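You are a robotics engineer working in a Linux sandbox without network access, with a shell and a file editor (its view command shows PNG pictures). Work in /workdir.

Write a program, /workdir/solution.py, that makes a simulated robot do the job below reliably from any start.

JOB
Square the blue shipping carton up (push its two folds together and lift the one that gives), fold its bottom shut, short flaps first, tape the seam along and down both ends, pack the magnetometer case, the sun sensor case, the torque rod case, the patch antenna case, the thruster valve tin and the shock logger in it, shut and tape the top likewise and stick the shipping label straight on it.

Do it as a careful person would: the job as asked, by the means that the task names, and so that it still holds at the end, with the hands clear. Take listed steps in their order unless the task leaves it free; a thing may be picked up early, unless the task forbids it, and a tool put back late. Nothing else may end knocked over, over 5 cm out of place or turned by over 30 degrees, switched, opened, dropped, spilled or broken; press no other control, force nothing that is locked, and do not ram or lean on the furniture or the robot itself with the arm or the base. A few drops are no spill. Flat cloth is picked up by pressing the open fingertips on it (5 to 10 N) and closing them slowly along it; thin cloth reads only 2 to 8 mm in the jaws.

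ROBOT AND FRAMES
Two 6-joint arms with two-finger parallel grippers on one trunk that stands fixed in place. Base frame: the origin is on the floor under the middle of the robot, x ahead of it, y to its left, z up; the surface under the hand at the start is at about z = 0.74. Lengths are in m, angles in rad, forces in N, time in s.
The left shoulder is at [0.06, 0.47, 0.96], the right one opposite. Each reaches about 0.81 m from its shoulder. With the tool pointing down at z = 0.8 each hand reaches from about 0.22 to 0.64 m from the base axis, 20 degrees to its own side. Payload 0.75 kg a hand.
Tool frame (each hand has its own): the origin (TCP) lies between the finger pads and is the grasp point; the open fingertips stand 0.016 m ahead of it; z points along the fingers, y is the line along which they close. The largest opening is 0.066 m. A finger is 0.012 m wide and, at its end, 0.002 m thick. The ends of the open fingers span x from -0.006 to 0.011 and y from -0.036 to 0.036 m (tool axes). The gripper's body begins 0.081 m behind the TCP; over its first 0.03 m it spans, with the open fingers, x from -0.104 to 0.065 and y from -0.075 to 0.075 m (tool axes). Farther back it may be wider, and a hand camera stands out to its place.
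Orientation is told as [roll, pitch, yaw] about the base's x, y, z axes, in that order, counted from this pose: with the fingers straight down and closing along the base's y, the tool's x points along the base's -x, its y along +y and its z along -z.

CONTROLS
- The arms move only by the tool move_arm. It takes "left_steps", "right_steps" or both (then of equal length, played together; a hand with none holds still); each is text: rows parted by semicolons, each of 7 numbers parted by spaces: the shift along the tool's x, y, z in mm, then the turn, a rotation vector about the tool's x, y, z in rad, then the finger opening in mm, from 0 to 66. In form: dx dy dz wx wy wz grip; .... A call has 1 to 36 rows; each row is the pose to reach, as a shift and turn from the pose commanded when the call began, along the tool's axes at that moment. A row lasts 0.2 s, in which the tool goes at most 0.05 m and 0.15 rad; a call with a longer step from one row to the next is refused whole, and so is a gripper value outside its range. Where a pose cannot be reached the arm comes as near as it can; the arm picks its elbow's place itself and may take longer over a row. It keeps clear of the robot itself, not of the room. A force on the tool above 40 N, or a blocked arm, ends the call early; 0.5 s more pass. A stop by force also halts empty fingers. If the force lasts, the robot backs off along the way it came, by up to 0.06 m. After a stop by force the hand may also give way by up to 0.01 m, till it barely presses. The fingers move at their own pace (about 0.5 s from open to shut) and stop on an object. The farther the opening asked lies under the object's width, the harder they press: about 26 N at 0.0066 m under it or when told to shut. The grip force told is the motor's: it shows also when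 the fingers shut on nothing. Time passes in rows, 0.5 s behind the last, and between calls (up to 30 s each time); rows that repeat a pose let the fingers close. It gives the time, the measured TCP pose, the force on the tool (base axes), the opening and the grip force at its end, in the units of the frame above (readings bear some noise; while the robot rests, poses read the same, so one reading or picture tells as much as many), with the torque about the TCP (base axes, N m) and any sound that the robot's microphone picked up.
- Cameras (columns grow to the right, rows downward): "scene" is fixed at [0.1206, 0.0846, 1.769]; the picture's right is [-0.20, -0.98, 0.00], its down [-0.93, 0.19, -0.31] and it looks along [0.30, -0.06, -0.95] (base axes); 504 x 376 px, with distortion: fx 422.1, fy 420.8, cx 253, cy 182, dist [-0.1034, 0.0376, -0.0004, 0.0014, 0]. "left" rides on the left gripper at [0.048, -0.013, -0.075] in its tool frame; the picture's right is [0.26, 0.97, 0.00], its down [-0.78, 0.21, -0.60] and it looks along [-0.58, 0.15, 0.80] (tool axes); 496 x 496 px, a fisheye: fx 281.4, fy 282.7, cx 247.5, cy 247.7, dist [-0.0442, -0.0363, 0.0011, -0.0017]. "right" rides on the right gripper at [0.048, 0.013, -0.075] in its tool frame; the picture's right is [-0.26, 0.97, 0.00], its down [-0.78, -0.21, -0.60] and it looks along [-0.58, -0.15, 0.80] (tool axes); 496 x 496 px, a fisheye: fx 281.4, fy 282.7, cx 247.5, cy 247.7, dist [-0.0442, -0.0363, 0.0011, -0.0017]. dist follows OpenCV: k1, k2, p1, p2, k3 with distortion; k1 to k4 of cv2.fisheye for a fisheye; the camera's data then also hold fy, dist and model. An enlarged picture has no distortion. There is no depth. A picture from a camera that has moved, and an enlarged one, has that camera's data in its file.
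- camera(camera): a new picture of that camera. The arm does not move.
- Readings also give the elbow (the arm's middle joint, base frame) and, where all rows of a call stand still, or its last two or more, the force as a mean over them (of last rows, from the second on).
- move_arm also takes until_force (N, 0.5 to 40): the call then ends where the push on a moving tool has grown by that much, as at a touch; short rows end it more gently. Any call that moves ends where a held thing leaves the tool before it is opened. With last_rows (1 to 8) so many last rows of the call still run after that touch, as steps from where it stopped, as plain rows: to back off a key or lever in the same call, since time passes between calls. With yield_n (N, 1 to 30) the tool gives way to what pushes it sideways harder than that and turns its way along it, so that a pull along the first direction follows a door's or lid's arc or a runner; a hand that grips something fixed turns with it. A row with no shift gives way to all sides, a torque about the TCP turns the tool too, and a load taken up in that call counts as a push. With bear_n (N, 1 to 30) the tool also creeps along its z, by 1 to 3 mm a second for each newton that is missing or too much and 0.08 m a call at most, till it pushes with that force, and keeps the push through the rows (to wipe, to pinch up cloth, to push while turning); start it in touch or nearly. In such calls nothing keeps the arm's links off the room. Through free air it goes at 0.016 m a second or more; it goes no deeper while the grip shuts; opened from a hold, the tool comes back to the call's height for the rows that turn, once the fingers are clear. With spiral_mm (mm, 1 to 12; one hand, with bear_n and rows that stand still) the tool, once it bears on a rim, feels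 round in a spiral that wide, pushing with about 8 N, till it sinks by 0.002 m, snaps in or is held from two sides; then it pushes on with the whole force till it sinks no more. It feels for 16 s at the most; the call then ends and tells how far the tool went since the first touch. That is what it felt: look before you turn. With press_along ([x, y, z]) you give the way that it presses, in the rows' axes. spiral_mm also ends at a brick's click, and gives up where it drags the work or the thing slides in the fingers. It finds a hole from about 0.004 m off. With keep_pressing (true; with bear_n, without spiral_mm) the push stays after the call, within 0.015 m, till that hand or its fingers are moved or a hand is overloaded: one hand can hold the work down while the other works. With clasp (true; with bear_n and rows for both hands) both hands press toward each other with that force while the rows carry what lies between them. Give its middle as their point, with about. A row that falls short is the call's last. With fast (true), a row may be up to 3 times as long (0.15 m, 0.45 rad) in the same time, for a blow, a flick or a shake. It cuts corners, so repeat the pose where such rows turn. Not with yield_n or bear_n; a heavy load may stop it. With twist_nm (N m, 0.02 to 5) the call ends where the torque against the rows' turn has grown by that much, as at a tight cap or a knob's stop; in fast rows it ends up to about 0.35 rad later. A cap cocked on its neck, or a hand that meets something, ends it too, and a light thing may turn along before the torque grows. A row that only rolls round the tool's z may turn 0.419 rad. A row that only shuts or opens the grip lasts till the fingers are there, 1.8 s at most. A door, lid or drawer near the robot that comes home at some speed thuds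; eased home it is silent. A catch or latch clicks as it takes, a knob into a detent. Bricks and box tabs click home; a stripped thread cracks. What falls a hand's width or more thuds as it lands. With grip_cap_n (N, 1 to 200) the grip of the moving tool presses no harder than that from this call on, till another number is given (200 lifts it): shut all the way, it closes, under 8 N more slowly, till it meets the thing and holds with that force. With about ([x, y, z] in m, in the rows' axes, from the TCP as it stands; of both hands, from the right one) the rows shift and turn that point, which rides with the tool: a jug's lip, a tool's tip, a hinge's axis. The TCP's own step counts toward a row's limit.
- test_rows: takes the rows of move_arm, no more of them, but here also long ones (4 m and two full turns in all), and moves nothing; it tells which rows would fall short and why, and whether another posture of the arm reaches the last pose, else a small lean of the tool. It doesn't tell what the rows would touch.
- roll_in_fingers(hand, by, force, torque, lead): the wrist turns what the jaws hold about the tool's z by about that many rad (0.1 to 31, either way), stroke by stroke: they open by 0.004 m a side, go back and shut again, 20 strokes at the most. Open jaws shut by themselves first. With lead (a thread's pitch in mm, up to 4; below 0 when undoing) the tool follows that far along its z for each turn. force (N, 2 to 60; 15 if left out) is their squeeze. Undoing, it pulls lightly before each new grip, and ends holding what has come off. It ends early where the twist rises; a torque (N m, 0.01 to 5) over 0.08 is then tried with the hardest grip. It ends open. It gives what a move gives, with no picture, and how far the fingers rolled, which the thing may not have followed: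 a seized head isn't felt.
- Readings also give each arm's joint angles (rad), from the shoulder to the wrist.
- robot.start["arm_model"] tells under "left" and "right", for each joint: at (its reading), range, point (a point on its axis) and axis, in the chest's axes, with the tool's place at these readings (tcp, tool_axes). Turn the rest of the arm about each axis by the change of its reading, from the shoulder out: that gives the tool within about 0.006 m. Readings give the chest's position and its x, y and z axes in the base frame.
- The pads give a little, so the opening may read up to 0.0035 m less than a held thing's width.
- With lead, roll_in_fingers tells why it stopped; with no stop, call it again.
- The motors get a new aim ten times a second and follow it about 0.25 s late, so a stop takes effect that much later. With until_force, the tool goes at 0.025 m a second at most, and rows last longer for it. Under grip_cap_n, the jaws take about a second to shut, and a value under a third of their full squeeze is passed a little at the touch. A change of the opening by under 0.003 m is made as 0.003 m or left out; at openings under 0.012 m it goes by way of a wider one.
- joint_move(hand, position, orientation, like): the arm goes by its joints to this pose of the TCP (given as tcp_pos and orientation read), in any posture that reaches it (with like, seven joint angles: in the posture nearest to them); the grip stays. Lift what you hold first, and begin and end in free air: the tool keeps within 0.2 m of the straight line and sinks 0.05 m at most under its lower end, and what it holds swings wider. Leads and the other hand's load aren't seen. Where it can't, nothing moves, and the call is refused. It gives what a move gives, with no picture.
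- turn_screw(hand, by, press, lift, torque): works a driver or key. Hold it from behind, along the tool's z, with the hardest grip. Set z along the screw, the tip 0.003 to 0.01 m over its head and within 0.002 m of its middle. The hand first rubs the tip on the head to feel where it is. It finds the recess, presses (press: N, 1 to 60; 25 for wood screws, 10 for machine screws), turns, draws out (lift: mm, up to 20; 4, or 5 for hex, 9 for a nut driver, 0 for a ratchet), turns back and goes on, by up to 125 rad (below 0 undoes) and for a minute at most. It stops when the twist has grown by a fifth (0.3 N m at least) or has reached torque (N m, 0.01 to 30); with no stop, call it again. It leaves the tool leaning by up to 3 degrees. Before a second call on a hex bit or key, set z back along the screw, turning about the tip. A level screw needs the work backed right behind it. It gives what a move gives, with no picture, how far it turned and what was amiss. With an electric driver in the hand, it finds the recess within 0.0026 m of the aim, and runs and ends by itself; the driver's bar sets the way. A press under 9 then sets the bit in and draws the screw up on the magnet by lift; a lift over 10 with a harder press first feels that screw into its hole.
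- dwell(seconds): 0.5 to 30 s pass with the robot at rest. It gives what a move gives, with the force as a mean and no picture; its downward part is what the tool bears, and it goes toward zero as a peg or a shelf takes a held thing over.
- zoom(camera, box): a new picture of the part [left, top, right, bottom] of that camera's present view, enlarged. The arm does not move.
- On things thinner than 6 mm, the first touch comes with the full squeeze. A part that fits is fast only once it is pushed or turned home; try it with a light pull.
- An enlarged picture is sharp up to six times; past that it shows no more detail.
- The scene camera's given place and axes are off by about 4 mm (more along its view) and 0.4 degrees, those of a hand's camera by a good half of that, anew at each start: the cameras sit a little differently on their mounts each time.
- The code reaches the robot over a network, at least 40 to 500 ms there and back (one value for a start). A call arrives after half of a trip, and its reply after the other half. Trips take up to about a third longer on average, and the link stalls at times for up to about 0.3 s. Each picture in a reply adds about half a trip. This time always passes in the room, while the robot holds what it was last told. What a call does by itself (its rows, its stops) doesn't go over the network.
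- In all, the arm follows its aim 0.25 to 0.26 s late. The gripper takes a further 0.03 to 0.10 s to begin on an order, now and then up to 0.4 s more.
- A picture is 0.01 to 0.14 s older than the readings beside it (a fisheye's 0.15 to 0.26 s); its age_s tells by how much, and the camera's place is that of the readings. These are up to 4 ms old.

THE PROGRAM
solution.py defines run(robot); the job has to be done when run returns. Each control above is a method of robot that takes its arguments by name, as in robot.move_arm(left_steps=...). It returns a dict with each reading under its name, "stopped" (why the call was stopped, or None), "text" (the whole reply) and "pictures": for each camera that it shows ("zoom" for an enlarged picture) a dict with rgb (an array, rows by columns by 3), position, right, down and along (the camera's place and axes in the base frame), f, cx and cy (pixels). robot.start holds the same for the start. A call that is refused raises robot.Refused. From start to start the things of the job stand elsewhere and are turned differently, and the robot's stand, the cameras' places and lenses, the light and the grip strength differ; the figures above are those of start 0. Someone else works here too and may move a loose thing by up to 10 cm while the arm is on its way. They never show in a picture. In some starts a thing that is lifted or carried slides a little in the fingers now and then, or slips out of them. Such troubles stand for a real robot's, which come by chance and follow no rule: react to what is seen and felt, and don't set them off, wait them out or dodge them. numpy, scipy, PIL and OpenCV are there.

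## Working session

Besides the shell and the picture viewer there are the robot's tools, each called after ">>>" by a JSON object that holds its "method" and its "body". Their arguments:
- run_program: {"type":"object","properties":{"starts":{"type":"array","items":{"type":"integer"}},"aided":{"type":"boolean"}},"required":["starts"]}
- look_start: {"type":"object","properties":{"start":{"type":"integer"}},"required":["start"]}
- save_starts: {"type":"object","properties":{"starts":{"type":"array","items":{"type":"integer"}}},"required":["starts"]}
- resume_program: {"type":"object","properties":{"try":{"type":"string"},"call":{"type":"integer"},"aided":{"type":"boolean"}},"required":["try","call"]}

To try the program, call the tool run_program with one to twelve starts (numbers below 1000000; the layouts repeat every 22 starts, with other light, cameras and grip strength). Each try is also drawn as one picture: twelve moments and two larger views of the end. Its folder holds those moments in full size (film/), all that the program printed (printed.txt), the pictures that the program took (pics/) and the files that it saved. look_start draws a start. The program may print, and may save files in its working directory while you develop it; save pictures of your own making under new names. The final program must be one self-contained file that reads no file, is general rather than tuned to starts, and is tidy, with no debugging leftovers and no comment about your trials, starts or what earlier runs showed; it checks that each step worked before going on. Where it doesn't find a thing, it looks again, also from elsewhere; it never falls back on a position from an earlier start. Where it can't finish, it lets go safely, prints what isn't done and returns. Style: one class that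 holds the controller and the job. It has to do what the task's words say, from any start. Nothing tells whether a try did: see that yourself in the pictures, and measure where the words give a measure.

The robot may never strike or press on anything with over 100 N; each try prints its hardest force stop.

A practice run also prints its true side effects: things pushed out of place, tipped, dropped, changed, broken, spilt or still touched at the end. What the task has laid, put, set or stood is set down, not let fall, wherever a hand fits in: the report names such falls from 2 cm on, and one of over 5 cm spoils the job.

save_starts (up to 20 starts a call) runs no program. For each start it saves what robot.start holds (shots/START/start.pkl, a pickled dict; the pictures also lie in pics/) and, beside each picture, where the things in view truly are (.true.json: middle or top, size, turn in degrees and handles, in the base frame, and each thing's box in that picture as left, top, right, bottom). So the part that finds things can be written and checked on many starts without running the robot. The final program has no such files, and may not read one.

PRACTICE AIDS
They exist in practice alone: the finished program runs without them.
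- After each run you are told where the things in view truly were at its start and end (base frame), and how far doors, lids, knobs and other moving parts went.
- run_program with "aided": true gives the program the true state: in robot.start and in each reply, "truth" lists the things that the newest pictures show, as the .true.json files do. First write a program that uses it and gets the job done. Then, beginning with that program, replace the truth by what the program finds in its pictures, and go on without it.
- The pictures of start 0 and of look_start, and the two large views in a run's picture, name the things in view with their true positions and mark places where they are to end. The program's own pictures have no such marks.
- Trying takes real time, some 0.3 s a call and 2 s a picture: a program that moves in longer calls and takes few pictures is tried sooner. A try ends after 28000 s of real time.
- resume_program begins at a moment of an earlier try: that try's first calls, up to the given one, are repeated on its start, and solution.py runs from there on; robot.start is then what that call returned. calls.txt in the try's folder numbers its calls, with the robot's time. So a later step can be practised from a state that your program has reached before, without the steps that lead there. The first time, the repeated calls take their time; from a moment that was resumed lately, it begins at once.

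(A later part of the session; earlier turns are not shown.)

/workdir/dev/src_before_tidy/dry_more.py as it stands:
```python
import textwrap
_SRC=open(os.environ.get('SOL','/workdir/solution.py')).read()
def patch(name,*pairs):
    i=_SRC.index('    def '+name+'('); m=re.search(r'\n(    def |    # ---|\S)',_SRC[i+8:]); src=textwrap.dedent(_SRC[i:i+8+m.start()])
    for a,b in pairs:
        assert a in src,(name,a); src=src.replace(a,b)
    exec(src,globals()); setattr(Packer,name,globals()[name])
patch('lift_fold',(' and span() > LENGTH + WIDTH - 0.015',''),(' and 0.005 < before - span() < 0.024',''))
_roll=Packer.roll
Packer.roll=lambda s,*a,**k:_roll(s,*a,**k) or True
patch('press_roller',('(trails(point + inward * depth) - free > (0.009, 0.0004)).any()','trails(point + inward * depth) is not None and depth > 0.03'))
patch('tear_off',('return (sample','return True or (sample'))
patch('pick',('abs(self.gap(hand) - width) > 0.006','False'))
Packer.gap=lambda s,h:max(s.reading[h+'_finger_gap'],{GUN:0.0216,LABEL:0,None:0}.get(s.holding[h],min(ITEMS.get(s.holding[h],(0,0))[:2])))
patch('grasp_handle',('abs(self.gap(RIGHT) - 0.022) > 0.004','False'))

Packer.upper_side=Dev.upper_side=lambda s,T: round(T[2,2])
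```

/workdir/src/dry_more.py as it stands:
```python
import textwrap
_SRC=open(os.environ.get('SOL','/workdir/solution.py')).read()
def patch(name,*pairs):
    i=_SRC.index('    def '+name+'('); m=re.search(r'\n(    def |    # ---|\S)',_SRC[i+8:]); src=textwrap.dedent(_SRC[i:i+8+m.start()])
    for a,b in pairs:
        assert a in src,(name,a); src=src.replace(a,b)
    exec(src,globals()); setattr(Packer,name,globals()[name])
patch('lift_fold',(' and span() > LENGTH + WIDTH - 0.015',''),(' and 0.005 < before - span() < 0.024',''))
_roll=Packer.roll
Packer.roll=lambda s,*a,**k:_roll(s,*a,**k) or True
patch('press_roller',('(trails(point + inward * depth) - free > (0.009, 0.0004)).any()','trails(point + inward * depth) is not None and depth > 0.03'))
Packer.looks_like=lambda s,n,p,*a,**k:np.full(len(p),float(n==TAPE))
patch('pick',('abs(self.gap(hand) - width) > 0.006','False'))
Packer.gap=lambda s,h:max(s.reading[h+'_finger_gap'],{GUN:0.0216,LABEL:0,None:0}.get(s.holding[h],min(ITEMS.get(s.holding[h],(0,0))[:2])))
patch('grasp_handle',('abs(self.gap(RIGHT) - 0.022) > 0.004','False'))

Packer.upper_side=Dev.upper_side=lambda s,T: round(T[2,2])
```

View /tmp/a.png

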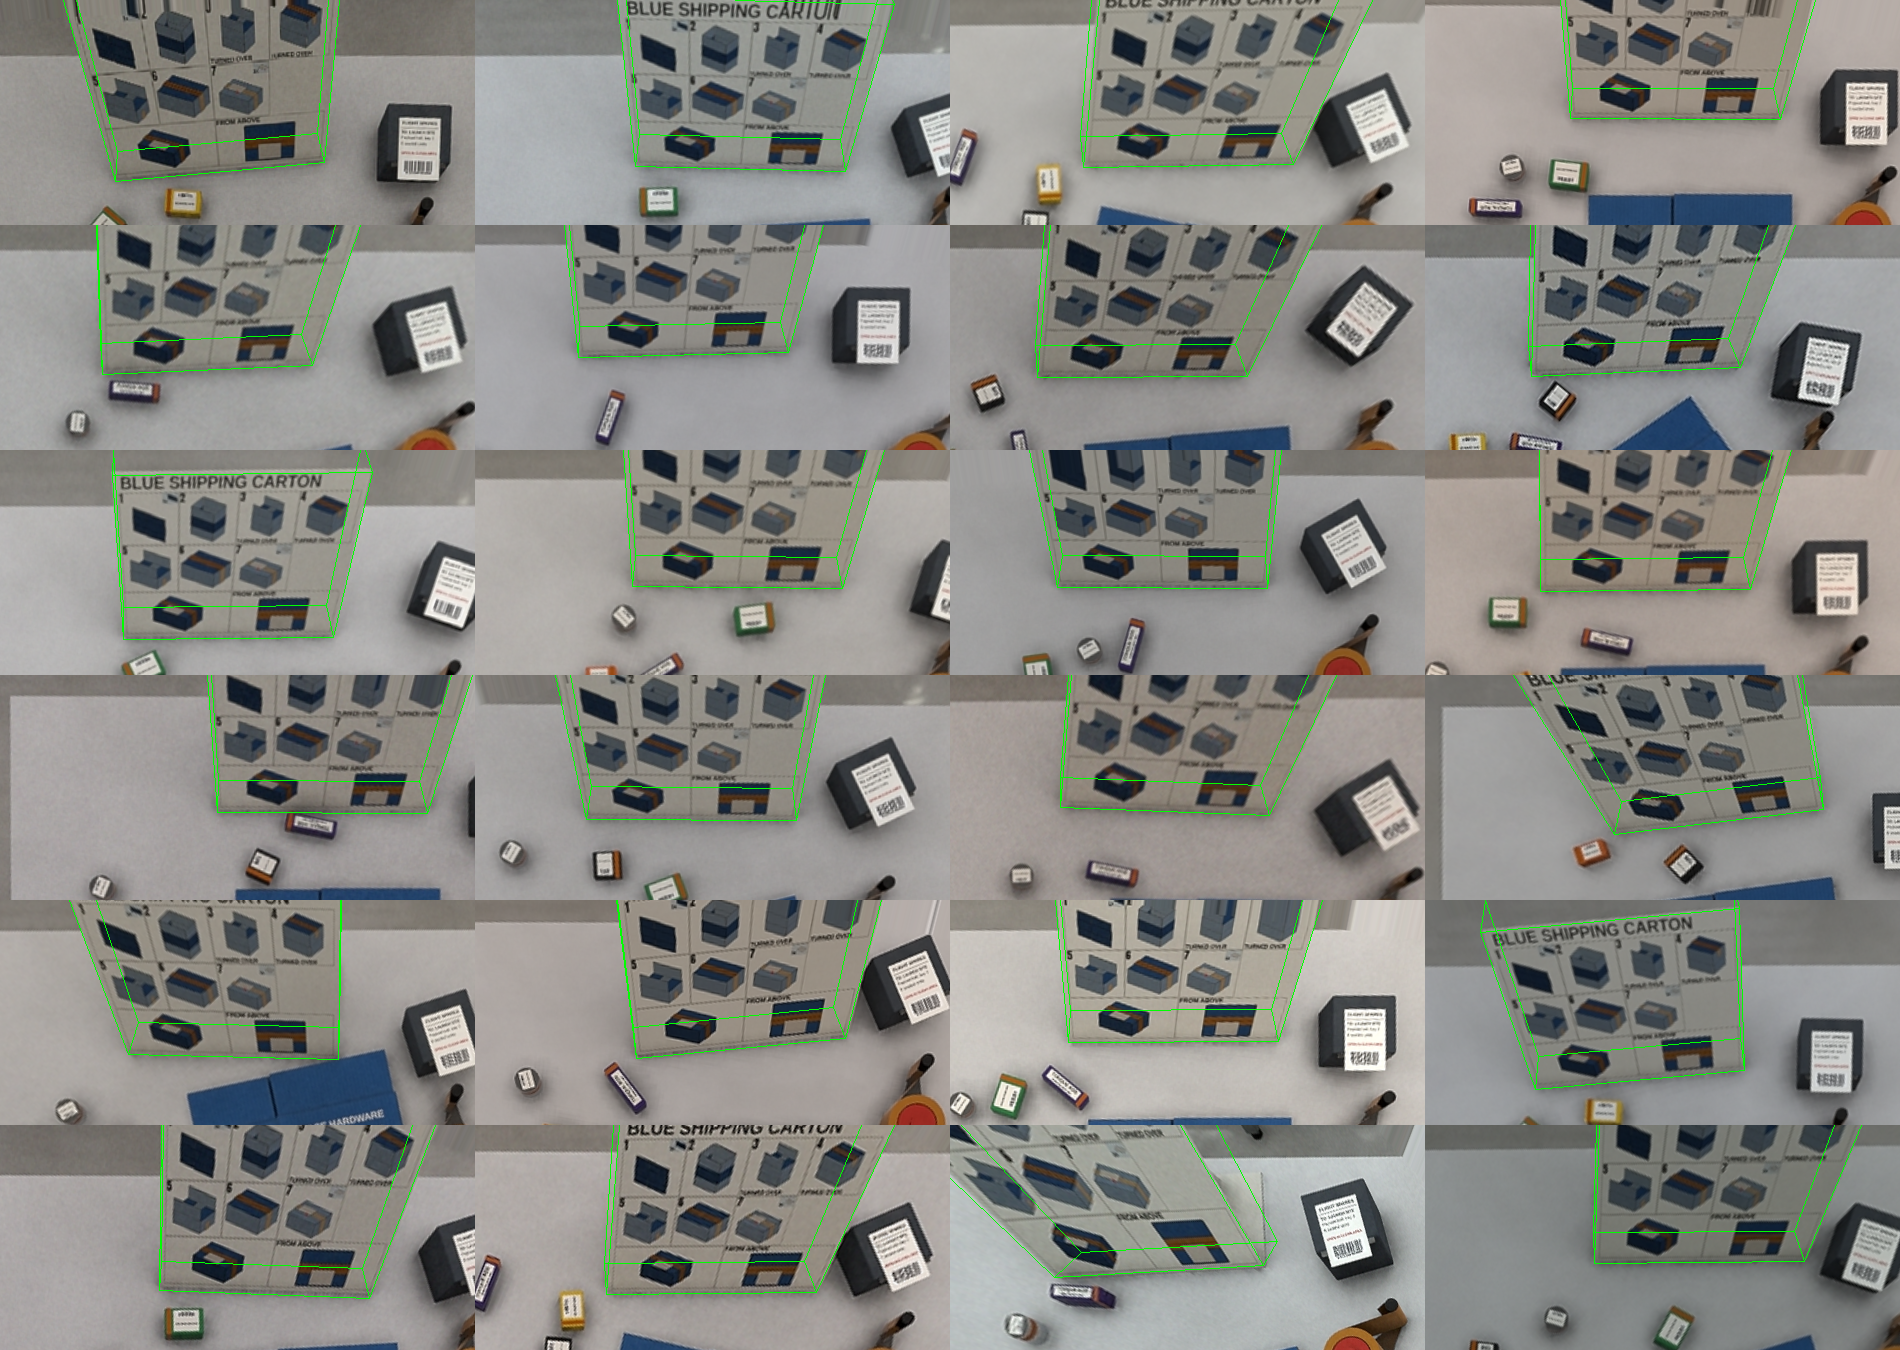

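```bash
cd /workdir/src; ls -la; wc -l *.py; cat dry.py
```

```text
total 264
drwxr-xr-x 3 agent agent  4096 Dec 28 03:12 .
drwxr-xr-x 8 agent agent  4096 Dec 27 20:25 ..
-rw-r--r-- 1 agent agent  8433 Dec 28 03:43 00_head.py
-rw-r--r-- 1 agent agent  8817 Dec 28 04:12 05_shapes.py
-rw-r--r-- 1 agent agent 10975 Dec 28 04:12 10_sight.py
-rw-r--r-- 1 agent agent 15297 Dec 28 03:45 30_motion.py
-rw-r--r-- 1 agent agent 17487 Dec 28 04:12 40_seeing.py
-rw-r--r-- 1 agent agent  7675 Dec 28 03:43 50_square.py
-rw-r--r-- 1 agent agent  9758 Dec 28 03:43 55_carry.py
-rw-r--r-- 1 agent agent  6073 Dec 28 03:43 60_flaps.py
-rw-r--r-- 1 agent agent 16249 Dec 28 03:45 65_tape.py
-rw-r--r-- 1 agent agent 12311 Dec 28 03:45 70_pack.py
-rw-r--r-- 1 agent agent  5057 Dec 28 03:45 75_label.py
-rw-r--r-- 1 agent agent  3659 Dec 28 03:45 80_job.py
-rw-r--r-- 1 agent agent  8556 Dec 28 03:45 dev.py
-rw-r--r-- 1 agent agent  1074 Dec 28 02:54 drop.py
-rw-r--r-- 1 agent agent  1176 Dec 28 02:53 dropdry.py
-rw-r--r-- 1 agent agent   314 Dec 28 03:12 dropdry2.py
-rwxr-xr-x 1 agent agent  2753 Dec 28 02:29 dry.py
-rw-r--r-- 1 agent agent  1108 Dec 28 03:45 dry_more.py
-rwxr-xr-x 1 agent agent   524 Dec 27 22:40 dryall.sh
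-rwxr-xr-x 1 agent agent   356 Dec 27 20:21 lg.sh
-rwxr-xr-x 1 agent agent    84 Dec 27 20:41 mk.sh
drwxr-xr-x 2 agent agent  4096 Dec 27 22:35 old
-rw-r--r-- 1 agent agent   151 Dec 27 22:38 sub.py
-rw-r--r-- 1 agent agent   333 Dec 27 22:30 t1.py
-rw-r--r-- 1 agent agent   571 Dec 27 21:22 t2.py
-rw-r--r-- 1 agent agent   166 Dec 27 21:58 t3.py
-rw-r--r-- 1 agent agent   499 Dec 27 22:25 t4.py
-rw-r--r-- 1 agent agent  3836 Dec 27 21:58 tlib.py
-rw-r--r-- 1 agent agent   720 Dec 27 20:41 tr.py
-rwxr-xr-x 1 agent agent   323 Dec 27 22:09 v.sh
-rw-r--r-- 1 agent agent   730 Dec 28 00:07 y.py
-rw-r--r-- 1 agent agent  1376 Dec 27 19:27 y0.py
-rw-r--r-- 1 agent agent   605 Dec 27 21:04 y1.py
-rw-r--r-- 1 agent agent  2119 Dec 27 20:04 y2.py
-rw-r--r-- 1 agent agent  1043 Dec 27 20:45 y3.py
-rw-r--r-- 1 agent agent  1404 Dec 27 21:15 ychain.py
-rw-r--r-- 1 agent agent   460 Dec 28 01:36 yr.py
-rw-r--r-- 1 agent agent   718 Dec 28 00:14 z.py
   226 00_head.py
   159 05_shapes.py
   200 10_sight.py
   292 30_motion.py
   300 40_seeing.py
   138 50_square.py
   178 55_carry.py
   116 60_flaps.py
   307 65_tape.py
   242 70_pack.py
   111 75_label.py
    76 80_job.py
   127 dev.py
    21 drop.py
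    16 dropdry.py
     6 dropdry2.py
    39 dry.py
    17 dry_more.py
     5 sub.py
     6 t1.py
     9 t2.py
     2 t3.py
     8 t4.py
    52 tlib.py
    17 tr.py
    12 y.py
    17 y0.py
    10 y1.py
    22 y2.py
    15 y3.py
    16 ychain.py
     8 yr.py
    11 z.py
  2781 total
#!/usr/bin/env python3
# dry run of solution.py on an ideal robot that always sees what it expects: checks reach, clearance and row sizes
import sys, pickle, json, os, numpy as np
st=int(sys.argv[1]); os.environ['DRY']=f'start{st}'; exec(open(os.environ.get('SOL','/workdir/solution.py')).read())
S0=pickle.load(open(f'/workdir/shots/{st}/start.pkl','rb')); TR={t['name']:t for t in json.load(open(f'/workdir/shots/{st}/pics/000_scene.true.json'))['things']}
class R:
    class Refused(Exception): pass
    def __init__(s): s.start=dict(S0); s.t=0
    def rep(s):
        r={k:v for k,v in s.start.items() if k!='pictures'}; r.update(stopped=None,time=s.t,text=''); p=s.p
        for h in HANDS:
            if h not in p.joints: continue
            T=backed(forward(h,p.joints[h]),TIP); r[h+'_tcp_pos']=list(T[:3,3]); r[h+'_orientation']=list(Rotation.from_matrix(T[:3,:3]@FINGERS_DOWN).as_euler('xyz')); r[h+'_joint angles']=list(np.insert(p.joints[h]*JOINT_SIGN[h],2,0)); r[h+'_finger_gap']=p.grip[h]
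        return r
    def move_arm(s,**k): s.t+=0.2*max(len(v.split(';')) for n,v in k.items() if 'steps' in n)+0.7; return s.rep()
    def joint_move(s,**k): return s.rep()
    def dwell(s,seconds): s.t+=seconds; return s.rep()
    def zoom(s,camera,box):
        p=dict(s.start['pictures'][camera])
        if camera in HANDS: T=forward(camera,s.p.joints[camera])@s.p.mounts[camera]; p.update(position=T[:3,3],right=T[:3,0],down=T[:3,1],along=T[:3,2])
        return dict(s.rep(),pictures={'zoom':p})
_init=Dev.__init__
def init(s,robot,*a): robot.p=s; _init(s,robot,*a)
Dev.__init__=init; Dev.fit=lambda s,n,v,r,*a:(1,s.state.copy(),s.doubt.copy()); Dev.told=lambda s,t='':None
_send=Packer.send
def send(s,rows,**o):
    for h in rows:
        d=np.abs(np.diff([s.joints[h]]+[q for q,_ in rows[h]],axis=0)).max()
        if d>0.45: print('JUMP',h,d)
    return _send(s,rows,**o)
Packer.send=send
def survey(s):
    L=pickle.load(open('/workdir/dev/layouts.pkl','rb'))[st]; s.park(RIGHT,LEFT); x,y,a=L[CARTON]; u=-heading(rad(a)); s.forget(FOLDS,[.003]*5,(rad(2),0,0,0,0)); s.expect(CARTON,facing(vec(x,y,TABLE)-u*0.085,np.cross(UP,u),x=u))
    for n in (*ITEMS,GUN,LABEL): x,y,a=L[n]; s.expect(n,upright((x,y,TABLE+HEIGHTS[n]),rad(a+90*(n==LABEL))))
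    s.fixtures['feeder']=placed(s.where(LABEL),FEEDER); s.edge=L['edge']; s.fixtures['board']=placed(upright((*L['foot'][:2],TABLE),L['foot'][2])@pose(R=rot((0,rad(20),0))),box((0.05,0,0.2),(0.1,0.52,0.4)))
Dev.survey=survey; Dev.calibrate=lambda s:None
if len(sys.argv)<3: Dev.show=lambda s,t='':None
if os.path.exists('/workdir/src/dry_more.py'): exec(open('/workdir/src/dry_more.py').read())
os.makedirs('/tmp/dry',exist_ok=True); os.chdir('/tmp/dry'); r=R(); run(r); print('dry end',st,r.t)
```

```bash
cd /workdir/src; cat 00_head.py 05_shapes.py
```

```text
"""Square up, tape, pack and label a shipping carton with two arms.

Poses are 4 x 4 matrices in the base frame. A hand's pose is that of the point between its fingertips.

The things are found by laying the outlines of simple box models on the pictures. The same estimate holds the errors
of the joints' readings and of the cameras' mounts, so each look from a hand also corrects that arm. A motion is
rehearsed on a model of the arm, among the known things, before it is made. The arms are soft: they press by aiming
beyond what they touch, and feel by how far they trail their aim.
"""
import itertools
import math
import re

import cv2
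import numpy as np
from scipy.sparse.csgraph import dijkstra
from scipy.spatial.distance import cdist
from scipy.spatial.transform import Rotation

LEFT, RIGHT = HANDS = ("left", "right")
OTHER, SIDES = {LEFT: RIGHT, RIGHT: LEFT}, ((LEFT, 1), (RIGHT, -1))
UP = np.array([0.0, 0.0, 1.0])
TABLE = 0.74
rad = math.radians


class Failed(Exception):
    """A step of the job could not be done."""


# ---------------------------------------------------------------- geometry

def vec(*values):
    return np.array(values, float)


def unit(v):
    return np.asarray(v, float) / np.linalg.norm(v, axis=-1, keepdims=True)


def heading(angle):
    """The level direction at an angle from the x axis."""
    return vec(math.cos(angle), math.sin(angle), 0)


def azimuth(v):
    return math.atan2(v[1], v[0])


def wrap(angle, period=2 * math.pi):
    return (angle + period / 2) % period - period / 2


def rot(rotvec):
    return cv2.Rodrigues(np.asarray(rotvec, float))[0]


def rotvec(R):
    return Rotation.from_matrix(R).as_rotvec()


def pose(p=(0, 0, 0), R=None):
    T = np.eye(4)
    T[:3, 3] = p
    if R is not None:
        T[:3, :3] = R
    return T


def facing(p, z, x=None, y=None):
    """The pose at p with this z axis and with its x or y axis as near as can be to the one given."""
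    z = unit(z)
    x = unit(np.cross(y if x is None else np.cross(z, x), z))
    return pose(p, np.column_stack([x, np.cross(z, x), z]))


def upright(p, yaw):
    return pose(p, rot(UP * yaw))


def apply(T, points):
    return np.asarray(points, float) @ T[:3, :3].T + T[:3, 3]


def inverse(T):
    return pose(-T[:3, :3].T @ T[:3, 3], T[:3, :3].T)


def shifted(T, by):
    return pose(by) @ T


def backed(T, by):
    """The hand pose drawn back along its fingers."""
    return T @ pose((0, 0, -by))


def pitched(degrees):
    return pose(R=rot((0, rad(degrees), 0)))


def rolled(degrees):
    return pose(R=rot((rad(degrees), 0, 0)))


def turned(T, by, about):
    """A pose turned by a rotation vector about a point."""
    R = rot(by)
    return pose(about - R @ about, R) @ T


def blend(A, B, t):
    """The pose at a share of the way from one pose to another."""
    return pose(A[:3, 3] + (B[:3, 3] - A[:3, 3]) * t, A[:3, :3] @ rot(rotvec(A[:3, :3].T @ B[:3, :3]) * t))


def pointing(p, toward, tilt, **axis):
    """A hand at p whose fingers point down, but tilted by so many degrees toward a level direction."""
    return facing(p, toward * math.sin(rad(tilt)) - UP * math.cos(rad(tilt)), **axis)


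def apart(A, B):
    """Distance and angle between two poses."""
    return np.linalg.norm(B[:3, 3] - A[:3, 3]), np.linalg.norm(rotvec(A[:3, :3].T @ B[:3, :3]))


# ---------------------------------------------------------------- the arms
# Joints: azimuth, shoulder, elbow, forearm roll, wrist bend, tool roll; right-handed on both arms.

SHOULDER = {LEFT: vec(0.06, 0.47, 0.96), RIGHT: vec(0.06, -0.47, 0.96)}
JOINT_SIGN = {LEFT: vec(-1, 1, 1, -1, 1, -1), RIGHT: np.ones(6)}
JOINT_LOW = vec(-3.054, -1.815, 0.035, -3.054, -1.833, -3.054)
JOINT_HIGH = vec(3.054, 1.222, 3.107, 3.054, 2.199, 3.054)
PARK = {LEFT: vec(1, -0.75, 2.2, 0, 1.55, 0), RIGHT: vec(-1, -0.75, 2.2, 0, 1.55, 0)}
SWING = vec(0.5, 0.5, 0.4, 0.2, 0.2, 0.15)  # about how far each joint moves the hand, in m a rad
UPPER_ARM, FOREARM = vec(0.06, 0, 0.3), 0.3
HAND, TIP = 0.2157, 0.016  # from the wrist and from the TCP to the fingertips
FINGERS_DOWN = np.diag([-1.0, 1.0, -1.0])
OPEN = 0.066
COMPLIANCE = vec(0.0062, 0.005, 0.0045, 0.011, 0.008, 0.05)  # how far each joint gives, in rad a N m
NO_LOAD = (0, (0, 0, 0))  # a mass, and its place in the hand


def chain(hand, q):
    """The fingertip pose, and a point on and the axis of each joint."""
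    R, frames = np.eye(3), []
    for angle, axis in zip(q, np.eye(3)[[2, 1, 1, 2, 1, 2]]):
        R = R @ rot(axis * angle)
        frames.append((R, R @ axis))
    elbow = SHOULDER[hand] + frames[1][0] @ UPPER_ARM
    wrist = elbow + frames[2][0][:, 2] * FOREARM
    points = np.array([SHOULDER[hand], SHOULDER[hand], elbow, wrist, wrist, wrist])
    return pose(wrist + R[:, 2] * HAND, R), points, np.array([axis for _, axis in frames])


def forward(hand, q):
    return chain(hand, q)[0]


def joint_room(q):
    """How far the joints are from their nearest stop."""
    return min((q - JOINT_LOW).min(), (JOINT_HIGH - q).min())


def spare_reach(hand, T):
    """How much farther than to a pose the arm could stretch."""
    return np.linalg.norm(UPPER_ARM) + FOREARM - math.dist(backed(T, HAND)[:3, 3], SHOULDER[hand])


def postures(hand, T):
    """The two sets of joint angles that give a fingertip pose, or none if it is too far or too near."""
    w = backed(T, HAND)[:3, 3] - SHOULDER[hand]
    d, upper, crank = np.linalg.norm(w), np.linalg.norm(UPPER_ARM), math.atan2(UPPER_ARM[0], UPPER_ARM[2])
    if not 0.1 < d < upper + FOREARM - 0.003:
        return []
    shoulder = math.atan2(math.hypot(w[0], w[1]), w[2]) - crank
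    shoulder -= math.acos((upper ** 2 + d ** 2 - FOREARM ** 2) / (2 * upper * d))
    elbow = math.pi + crank - math.acos((upper ** 2 + FOREARM ** 2 - d ** 2) / (2 * upper * FOREARM))
    M = (rot(UP * azimuth(w)) @ rot((0, shoulder + elbow, 0))).T @ T[:3, :3]
    q = vec(azimuth(w), shoulder, elbow, math.atan2(M[1, 2], M[0, 2]), math.acos(np.clip(M[2, 2], -1, 1)),
            math.atan2(M[2, 1], -M[2, 0]))
    return sorted([q, wrap(q * vec(1, 1, 1, 1, -1, 1) + vec(0, 0, 0, math.pi, 0, math.pi))], key=lambda q: abs(q[3]))


def solve(hand, T, near=None):
    """Joint angles within their limits for a fingertip pose, nearest to the ones given, or None."""
    if near is None:
        return next((q for q in postures(hand, T) if joint_room(q) > 0.12), None)
    q = min((near + wrap(q - near) for q in postures(hand, T)), key=lambda q: np.abs(q - near).sum(), default=None)
    return q if q is not None and joint_room(q) > 0.03 else None


def rehearse(hand, poses, gap=None, start=None, least=0):
    """How easily an arm follows poses, from 0 (not at all) to 1, and the joint angles to begin with.

    What counts is the least of its room in the joints, its spare reach, the bend of its wrist and its gap to things.
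    """
    best, steps = (0, None), [(poses[0], True)]
    for A, B in zip(poses, poses[1:]):
        parts = 1 + int(np.dot(apart(A, B), (16, 4)))
        steps += [(blend(A, B, k / parts), False) for k in range(1, parts)] + [(B, True)]
    for q in postures(hand, poses[0]) if start is None else [start]:
        first, ease = q, 1 - 0.01 * np.abs(q[3::2]).sum()
        for T, key in steps:
            q = solve(hand, T, q)
            if q is None:
                break
            ease = min(ease, joint_room(q) / 0.3, spare_reach(hand, T) / 0.04, q[4] * np.sign(first[4]) / 0.25,
                       gap(q) / 0.02 if gap and key else 1)
            if ease <= max(best[0], least):
                break
        else:
            best = ease, first
    return best


def drag(hand, q, side, load):
    """How far each motor's aim has to lead its joint to bear the arm's weight and a load, and to beat friction."""
    T, points, axes = chain(hand, q)
    masses = (((points[1] + points[2]) / 2, 1.2, 2), ((points[2] + points[3]) / 2, 0.9, 3), (points[3], 0.5, 4),
              (apply(T, (-0.01, 0, 0.08 - HAND)), 0.9, 6))
    weight = sum((np.cross(at - points, -9.81 * mass * UP) * axes).sum(1) * (np.arange(6) < borne_by)
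                 for at, mass, borne_by in masses)
    carried = (np.cross(apply(T, load[1]) - points, -9.81 * load[0] * UP) * axes).sum(1)
    friction = vec(2.7, 10 + 0.85 * abs(weight[1]) + 2.5 * abs(carried[1]), 9.6, 3.2, 4.8, 3.6)
    return (friction * side - vec(0, 2.3, 1.4, 11, 6, 0) * weight) / 1000 - vec(0, 0.0049, 0.0105, 0, 0, 0) * carried


# ---------------------------------------------------------------- shapes
# The robot is a set of balls (x, y, z, radius). A thing is a set of boxes, each its middle and three half edges.

CORNERS = np.array([(x, y, z) for x in (-1, 1) for y in (-1, 1) for z in (-1, 1)])
EDGES = np.array([(a, b) for a in range(8) for b in range(a) if a ^ b in (1, 2, 4)])


def beads(*capsules):
    """Balls strung closely along capsules that are given as (from, to, radius)."""
    return np.array([[*p, r] for a, b, r in capsules
                     for p in np.linspace(a, b, 1 + math.ceil(math.dist(a, b) / max(r, 0.012)))])


def box(middle, size):
    return np.array([[middle, *np.diag(size) / 2]], float)


def placed(T, boxes):
    return np.concatenate([apply(T, boxes[:, :1]), boxes[:, 1:] @ T[:3, :3].T], axis=1)


def grown(boxes, by):
    return np.concatenate([boxes[:, :1], boxes[:, 1:] + unit(boxes[:, 1:]) * by], axis=1)


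def drum(middle, radius, height, sides=24):
    """An upright cylinder, as boxes that cross in its axis."""
    slat = box((0, 0, 0), (2 * radius * math.cos(math.pi / sides / 2), 2 * math.pi * radius / sides, height))
    return np.vstack([placed(upright(middle, 2 * math.pi * k / sides), slat) for k in range(sides // 2)])


def corners(boxes):
    return boxes[:, :1] + CORNERS @ boxes[:, 1:]


def resting_on(T, like):
    """A pose at the place and the turn on the level of one pose, and at the height and the tilt of another."""
    turn = T[:3, :3] @ like[:3, :3].T
    yaw = math.atan2(turn[1, 0] - turn[0, 1], turn[0, 0] + turn[1, 1])
    return pose((*T[:2, 3], like[2, 3]), rot(UP * yaw) @ like[:3, :3])


def balls_round(boxes, radius=0.012):
    """Balls along the edges of boxes."""
    return beads(*[(a, b, radius) for a, b in corners(boxes)[:, EDGES].reshape(-1, 2, 3)]) * (1, 1, 1, 0.3)


def clearance(balls, boxes):
    """The least gap between some balls and some boxes."""
    half = np.linalg.norm(boxes[:, 1:], axis=2)
    axes = boxes[:, 1:] / half[..., None]
    local = (balls[:, :3] @ axes.reshape(-1, 3).T).reshape(len(balls), -1, 3) - (axes * boxes[:, :1]).sum(2)
    return (np.linalg.norm(np.maximum(np.abs(local) - half, 0), axis=2) - balls[:, 3:]).min()


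FINGER = beads(*[((0, 0.001, -0.006), (side * 0.013, 0.009, -0.045), 0.007) for side in (-1, 1)],
               *[((side * 0.017, 0.013, -0.064), (side * 0.01, 0.012, -0.085), 0.012) for side in (-1, 1)])
RAIL = corners(box((0, 0, -0.107), (0.035, 0.148, 0.021)))[0]
PALM = np.vstack([np.c_[RAIL, [0.001] * 8],
                  beads(*[((x, -0.063, -0.107), (x, 0.063, -0.107), 0.012) for x in (-0.007, 0.007)],
                        ((0, 0, -0.135), (0, 0, -0.2), 0.037), ((-0.04, 0, -0.145), (-0.084, 0, -0.13), 0.029),
                        ((0.055, -0.016, -0.102), (0.055, 0.016, -0.102), 0.014))])


def finger_balls(opening):
    finger = FINGER + (0, opening / 2, 0, 0)
    return np.vstack([finger, finger * (1, -1, 1, 1)])


def arm_balls(hand, q, opening, *held):
    """The fingers, the rest of the gripper, what it holds, and the arm."""
    T, (shoulder, _, elbow, wrist, _, _), _ = chain(hand, q)
    near = np.vstack([finger_balls(opening), PALM, *held])
    links = np.vstack([np.linspace(shoulder, elbow, 7), np.linspace(elbow, wrist, 9)])
    return np.vstack([np.c_[apply(T, near[:, :3]), near[:, 3]], np.c_[links, [0.06] * 8 + [0.04] * 8]])


# The carton's frame lies in its middle, x along its length and z toward the flaps that are worked on. Its sides are
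# counted from the long one at -y, anticlockwise. Flaps are at 0 when straight and at 90 degrees when shut.
CARD, LENGTH, WIDTH, FLAP = 0.0035, 0.24, 0.17, 0.0855
HINGE, NOTCH = (0.0505, 0.047), (0.0024, 0.004)  # of long and short flaps: their creases' height, the cut at each end
SQUARE, TOP, FLOOR = rad(90), HINGE[0] + CARD / 2, CARD / 2 - HINGE[1]
UPPER_FLAPS = slice(1, None, 3)
ASTRIDE, CLASP = 0.036, 0.06  # the openings with which the fingers span a fold and hold the carton

# Places (x, y, yaw) to choose from for the carton: across between the hands, and aslant for the tape gun's stroke.
ACROSS = [(x, y, yaw) for x, yaw in ((0, 90), (0.03, 90), (0, 105), (0, 75), (0.07, 90))
          for y in (0, -0.04, 0.04, -0.08, -0.12, -0.16)]
ASLANT = [(x, y, yaw)
          for x, yaw in ((0, 145), (0, 135), (0.03, 135), (0.03, 145), (-0.025, 145), (0.03, 125), (0.06, 130))
          for y in (-0.1, -0.13, -0.07, -0.16, -0.19)]


def carton_boxes(shear, upper, lower):
    """Each side's wall, upper and lower flap, for the angle between the walls and the angles of the flaps."""
    side = WIDTH * heading(shear)
    nooks = np.array([vec(x * LENGTH, 0, 0) + y * side for x, y in ((-1, -1), (1, -1), (1, 1), (-1, 1))]) / 2
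    boxes = []
    for i, (a, b) in enumerate(zip(nooks, np.roll(nooks, -1, 0))):
        along = unit(b - a)
        out = vec(along[1], -along[0], 0)
        middle = (a + b + out * CARD) / 2
        boxes.append([middle, (b - a) / 2 + along * 0.001, UP * HINGE[i % 2], out * CARD / 2])
        for z, angle in ((UP, upper[i]), (-UP, lower)):
            flap = (z * math.cos(angle) - out * math.sin(angle)) * FLAP / 2
            boxes.append([middle + z * HINGE[i % 2] + flap, (b - a) / 2 - along * NOTCH[i % 2], flap,
                          (out * math.cos(angle) + z * math.sin(angle)) * CARD / 2])
    return np.array(boxes)


CARTON, GUN, TAPE, LABEL, BOARD = "carton", "tape gun", "tape", "shipping label", "instruction board"
ITEMS = {"magnetometer case": (0.075, 0.05, 0.028), "sun sensor case": (0.07, 0.045, 0.026),
         "torque rod case": (0.1, 0.028, 0.028), "patch antenna case": (0.055, 0.052, 0.022),
         "thruster valve tin": (0.048, 0.048, 0.032), "shock logger": (0.06, 0.036, 0.02)}
MAGNETOMETER, SUN_SENSOR, ROD, ANTENNA, TIN, LOGGER = ITEMS
SLOTS = {MAGNETOMETER: (-0.074, -0.036), SUN_SENSOR: (0.007, -0.036), ANTENNA: (0.079, -0.036),
         ROD: (-0.062, 0.028), TIN: (0.02, 0.033), LOGGER: (0.081, 0.03)}  # their places on the carton's floor
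PITCHES = (0, -12, 12, -24, 24, -36, -45)  # the hand's leans, in degrees, with which they may be taken
LABEL_SIZE = (0.114, 0.076, 0.0004)

# The two drawings of the finished carton at the foot of the instruction board, by which that board is found.
BOARD_FIGURES = np.vstack([box((0, -0.1, 0.045), (0.0004, 0.095, 0.069)),
                           [[(0, 0.101, 0.0495), (0, 0.0313, 0.0117), (0, 0, 0.0145), (0, 0.0163, -0.012)]]])

# The tape gun's frame has x from its handle to its roller, and z up while it lies right side up.
ROLL, ROLLER, NOSE = vec(0.037, 0.01, 0), vec(0.141, -0.049, 0), vec(0.145, -0.05, -0.029)
HANDLE_END = vec(-0.085, -0.0175, 0)
GUN_PITCH, DANGLING = 50, 114  # the degrees by which it dips when held for taping, and when hung by its handle's end
STEEP = 70  # the steepest that it is tipped onto its nose
GUN_GRASP = facing((-0.046, -0.0175, -0.01), -UP, x=(1, 0, 0))
GUN_HOLD = turned(GUN_GRASP, (0, -rad(GUN_PITCH), 0), backed(GUN_GRASP, TIP)[:3, 3])

# Each thing's boxes, those of them whose outline is looked for, and the height of its middle over the table.
SHAPES = {name: box((0, 0, 0), size) for name, size in ITEMS.items()}
SHAPES[TIN] = drum((0, 0, 0), ITEMS[TIN][0] / 2, ITEMS[TIN][2])
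SHAPES[LABEL] = box((0, 0, 0), LABEL_SIZE)
SHAPES[BOARD] = placed(pitched(29), box((0.05, 0, 0.15), (0.1, 0.42, 0.305)))
SHAPES[GUN] = np.vstack([box((-0.0866, -0.017, 0.001), (0.13, 0.0185, 0.03)), drum(ROLL, 0.053, 0.0535),
                         drum(ROLLER, 0.0115, 0.0565, 8),
                         placed(upright((0.092, 0.016, 0), rad(-61)), box((0, 0, 0), (0.078, 0.001, 0.053))),
                         placed(upright((0.13, -0.029, 0), rad(-29)), box((0, 0, 0), (0.045, 0.001, 0.053)))])
OUTLINES = {**SHAPES, **{name: box((0, 0, 0), np.subtract(size, 0.0016)) for name, size in ITEMS.items()},
            TIN: drum((0, 0, ITEMS[TIN][2] / 2 - 0.0005), ITEMS[TIN][0] / 2, 0.001),
            BOARD: placed(pitched(29), BOARD_FIGURES)}
HEIGHTS = {GUN: 0.029, LABEL: 0.075, BOARD: 0.002, **{name: size[2] / 2 for name, size in ITEMS.items()}}

# The label's feeder, in the label's frame; the robot's own stand; the corners of the part of the table to search.
FEEDER = box((0.028, 0, -0.039), (0.125, 0.125, 0.074))
PLATFORM = np.vstack([box((-0.12, 0, 0.533), (0.6, 1.4, 0.6)), box((-0.27, 0, 1.3), (0.16, 0.16, 1))])
WORKTOP = ((0.2, -0.72), (0.85, 0.72))


def ways_to_lie(name):
    """The poses in which a thing that falls may come to rest on the table."""
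    turns = {GUN: [pitched(-21.6) @ rolled(-90), pitched(-6.7) @ rolled(90), pitched(-3.6) @ rolled(180)], TIN: []}
    turns = [pose(), *turns.get(name, [rolled(90), pitched(90)])]
    return [shifted(T, UP * (TABLE - corners(placed(T, SHAPES[name]))[..., 2].min())) for T in turns]
```

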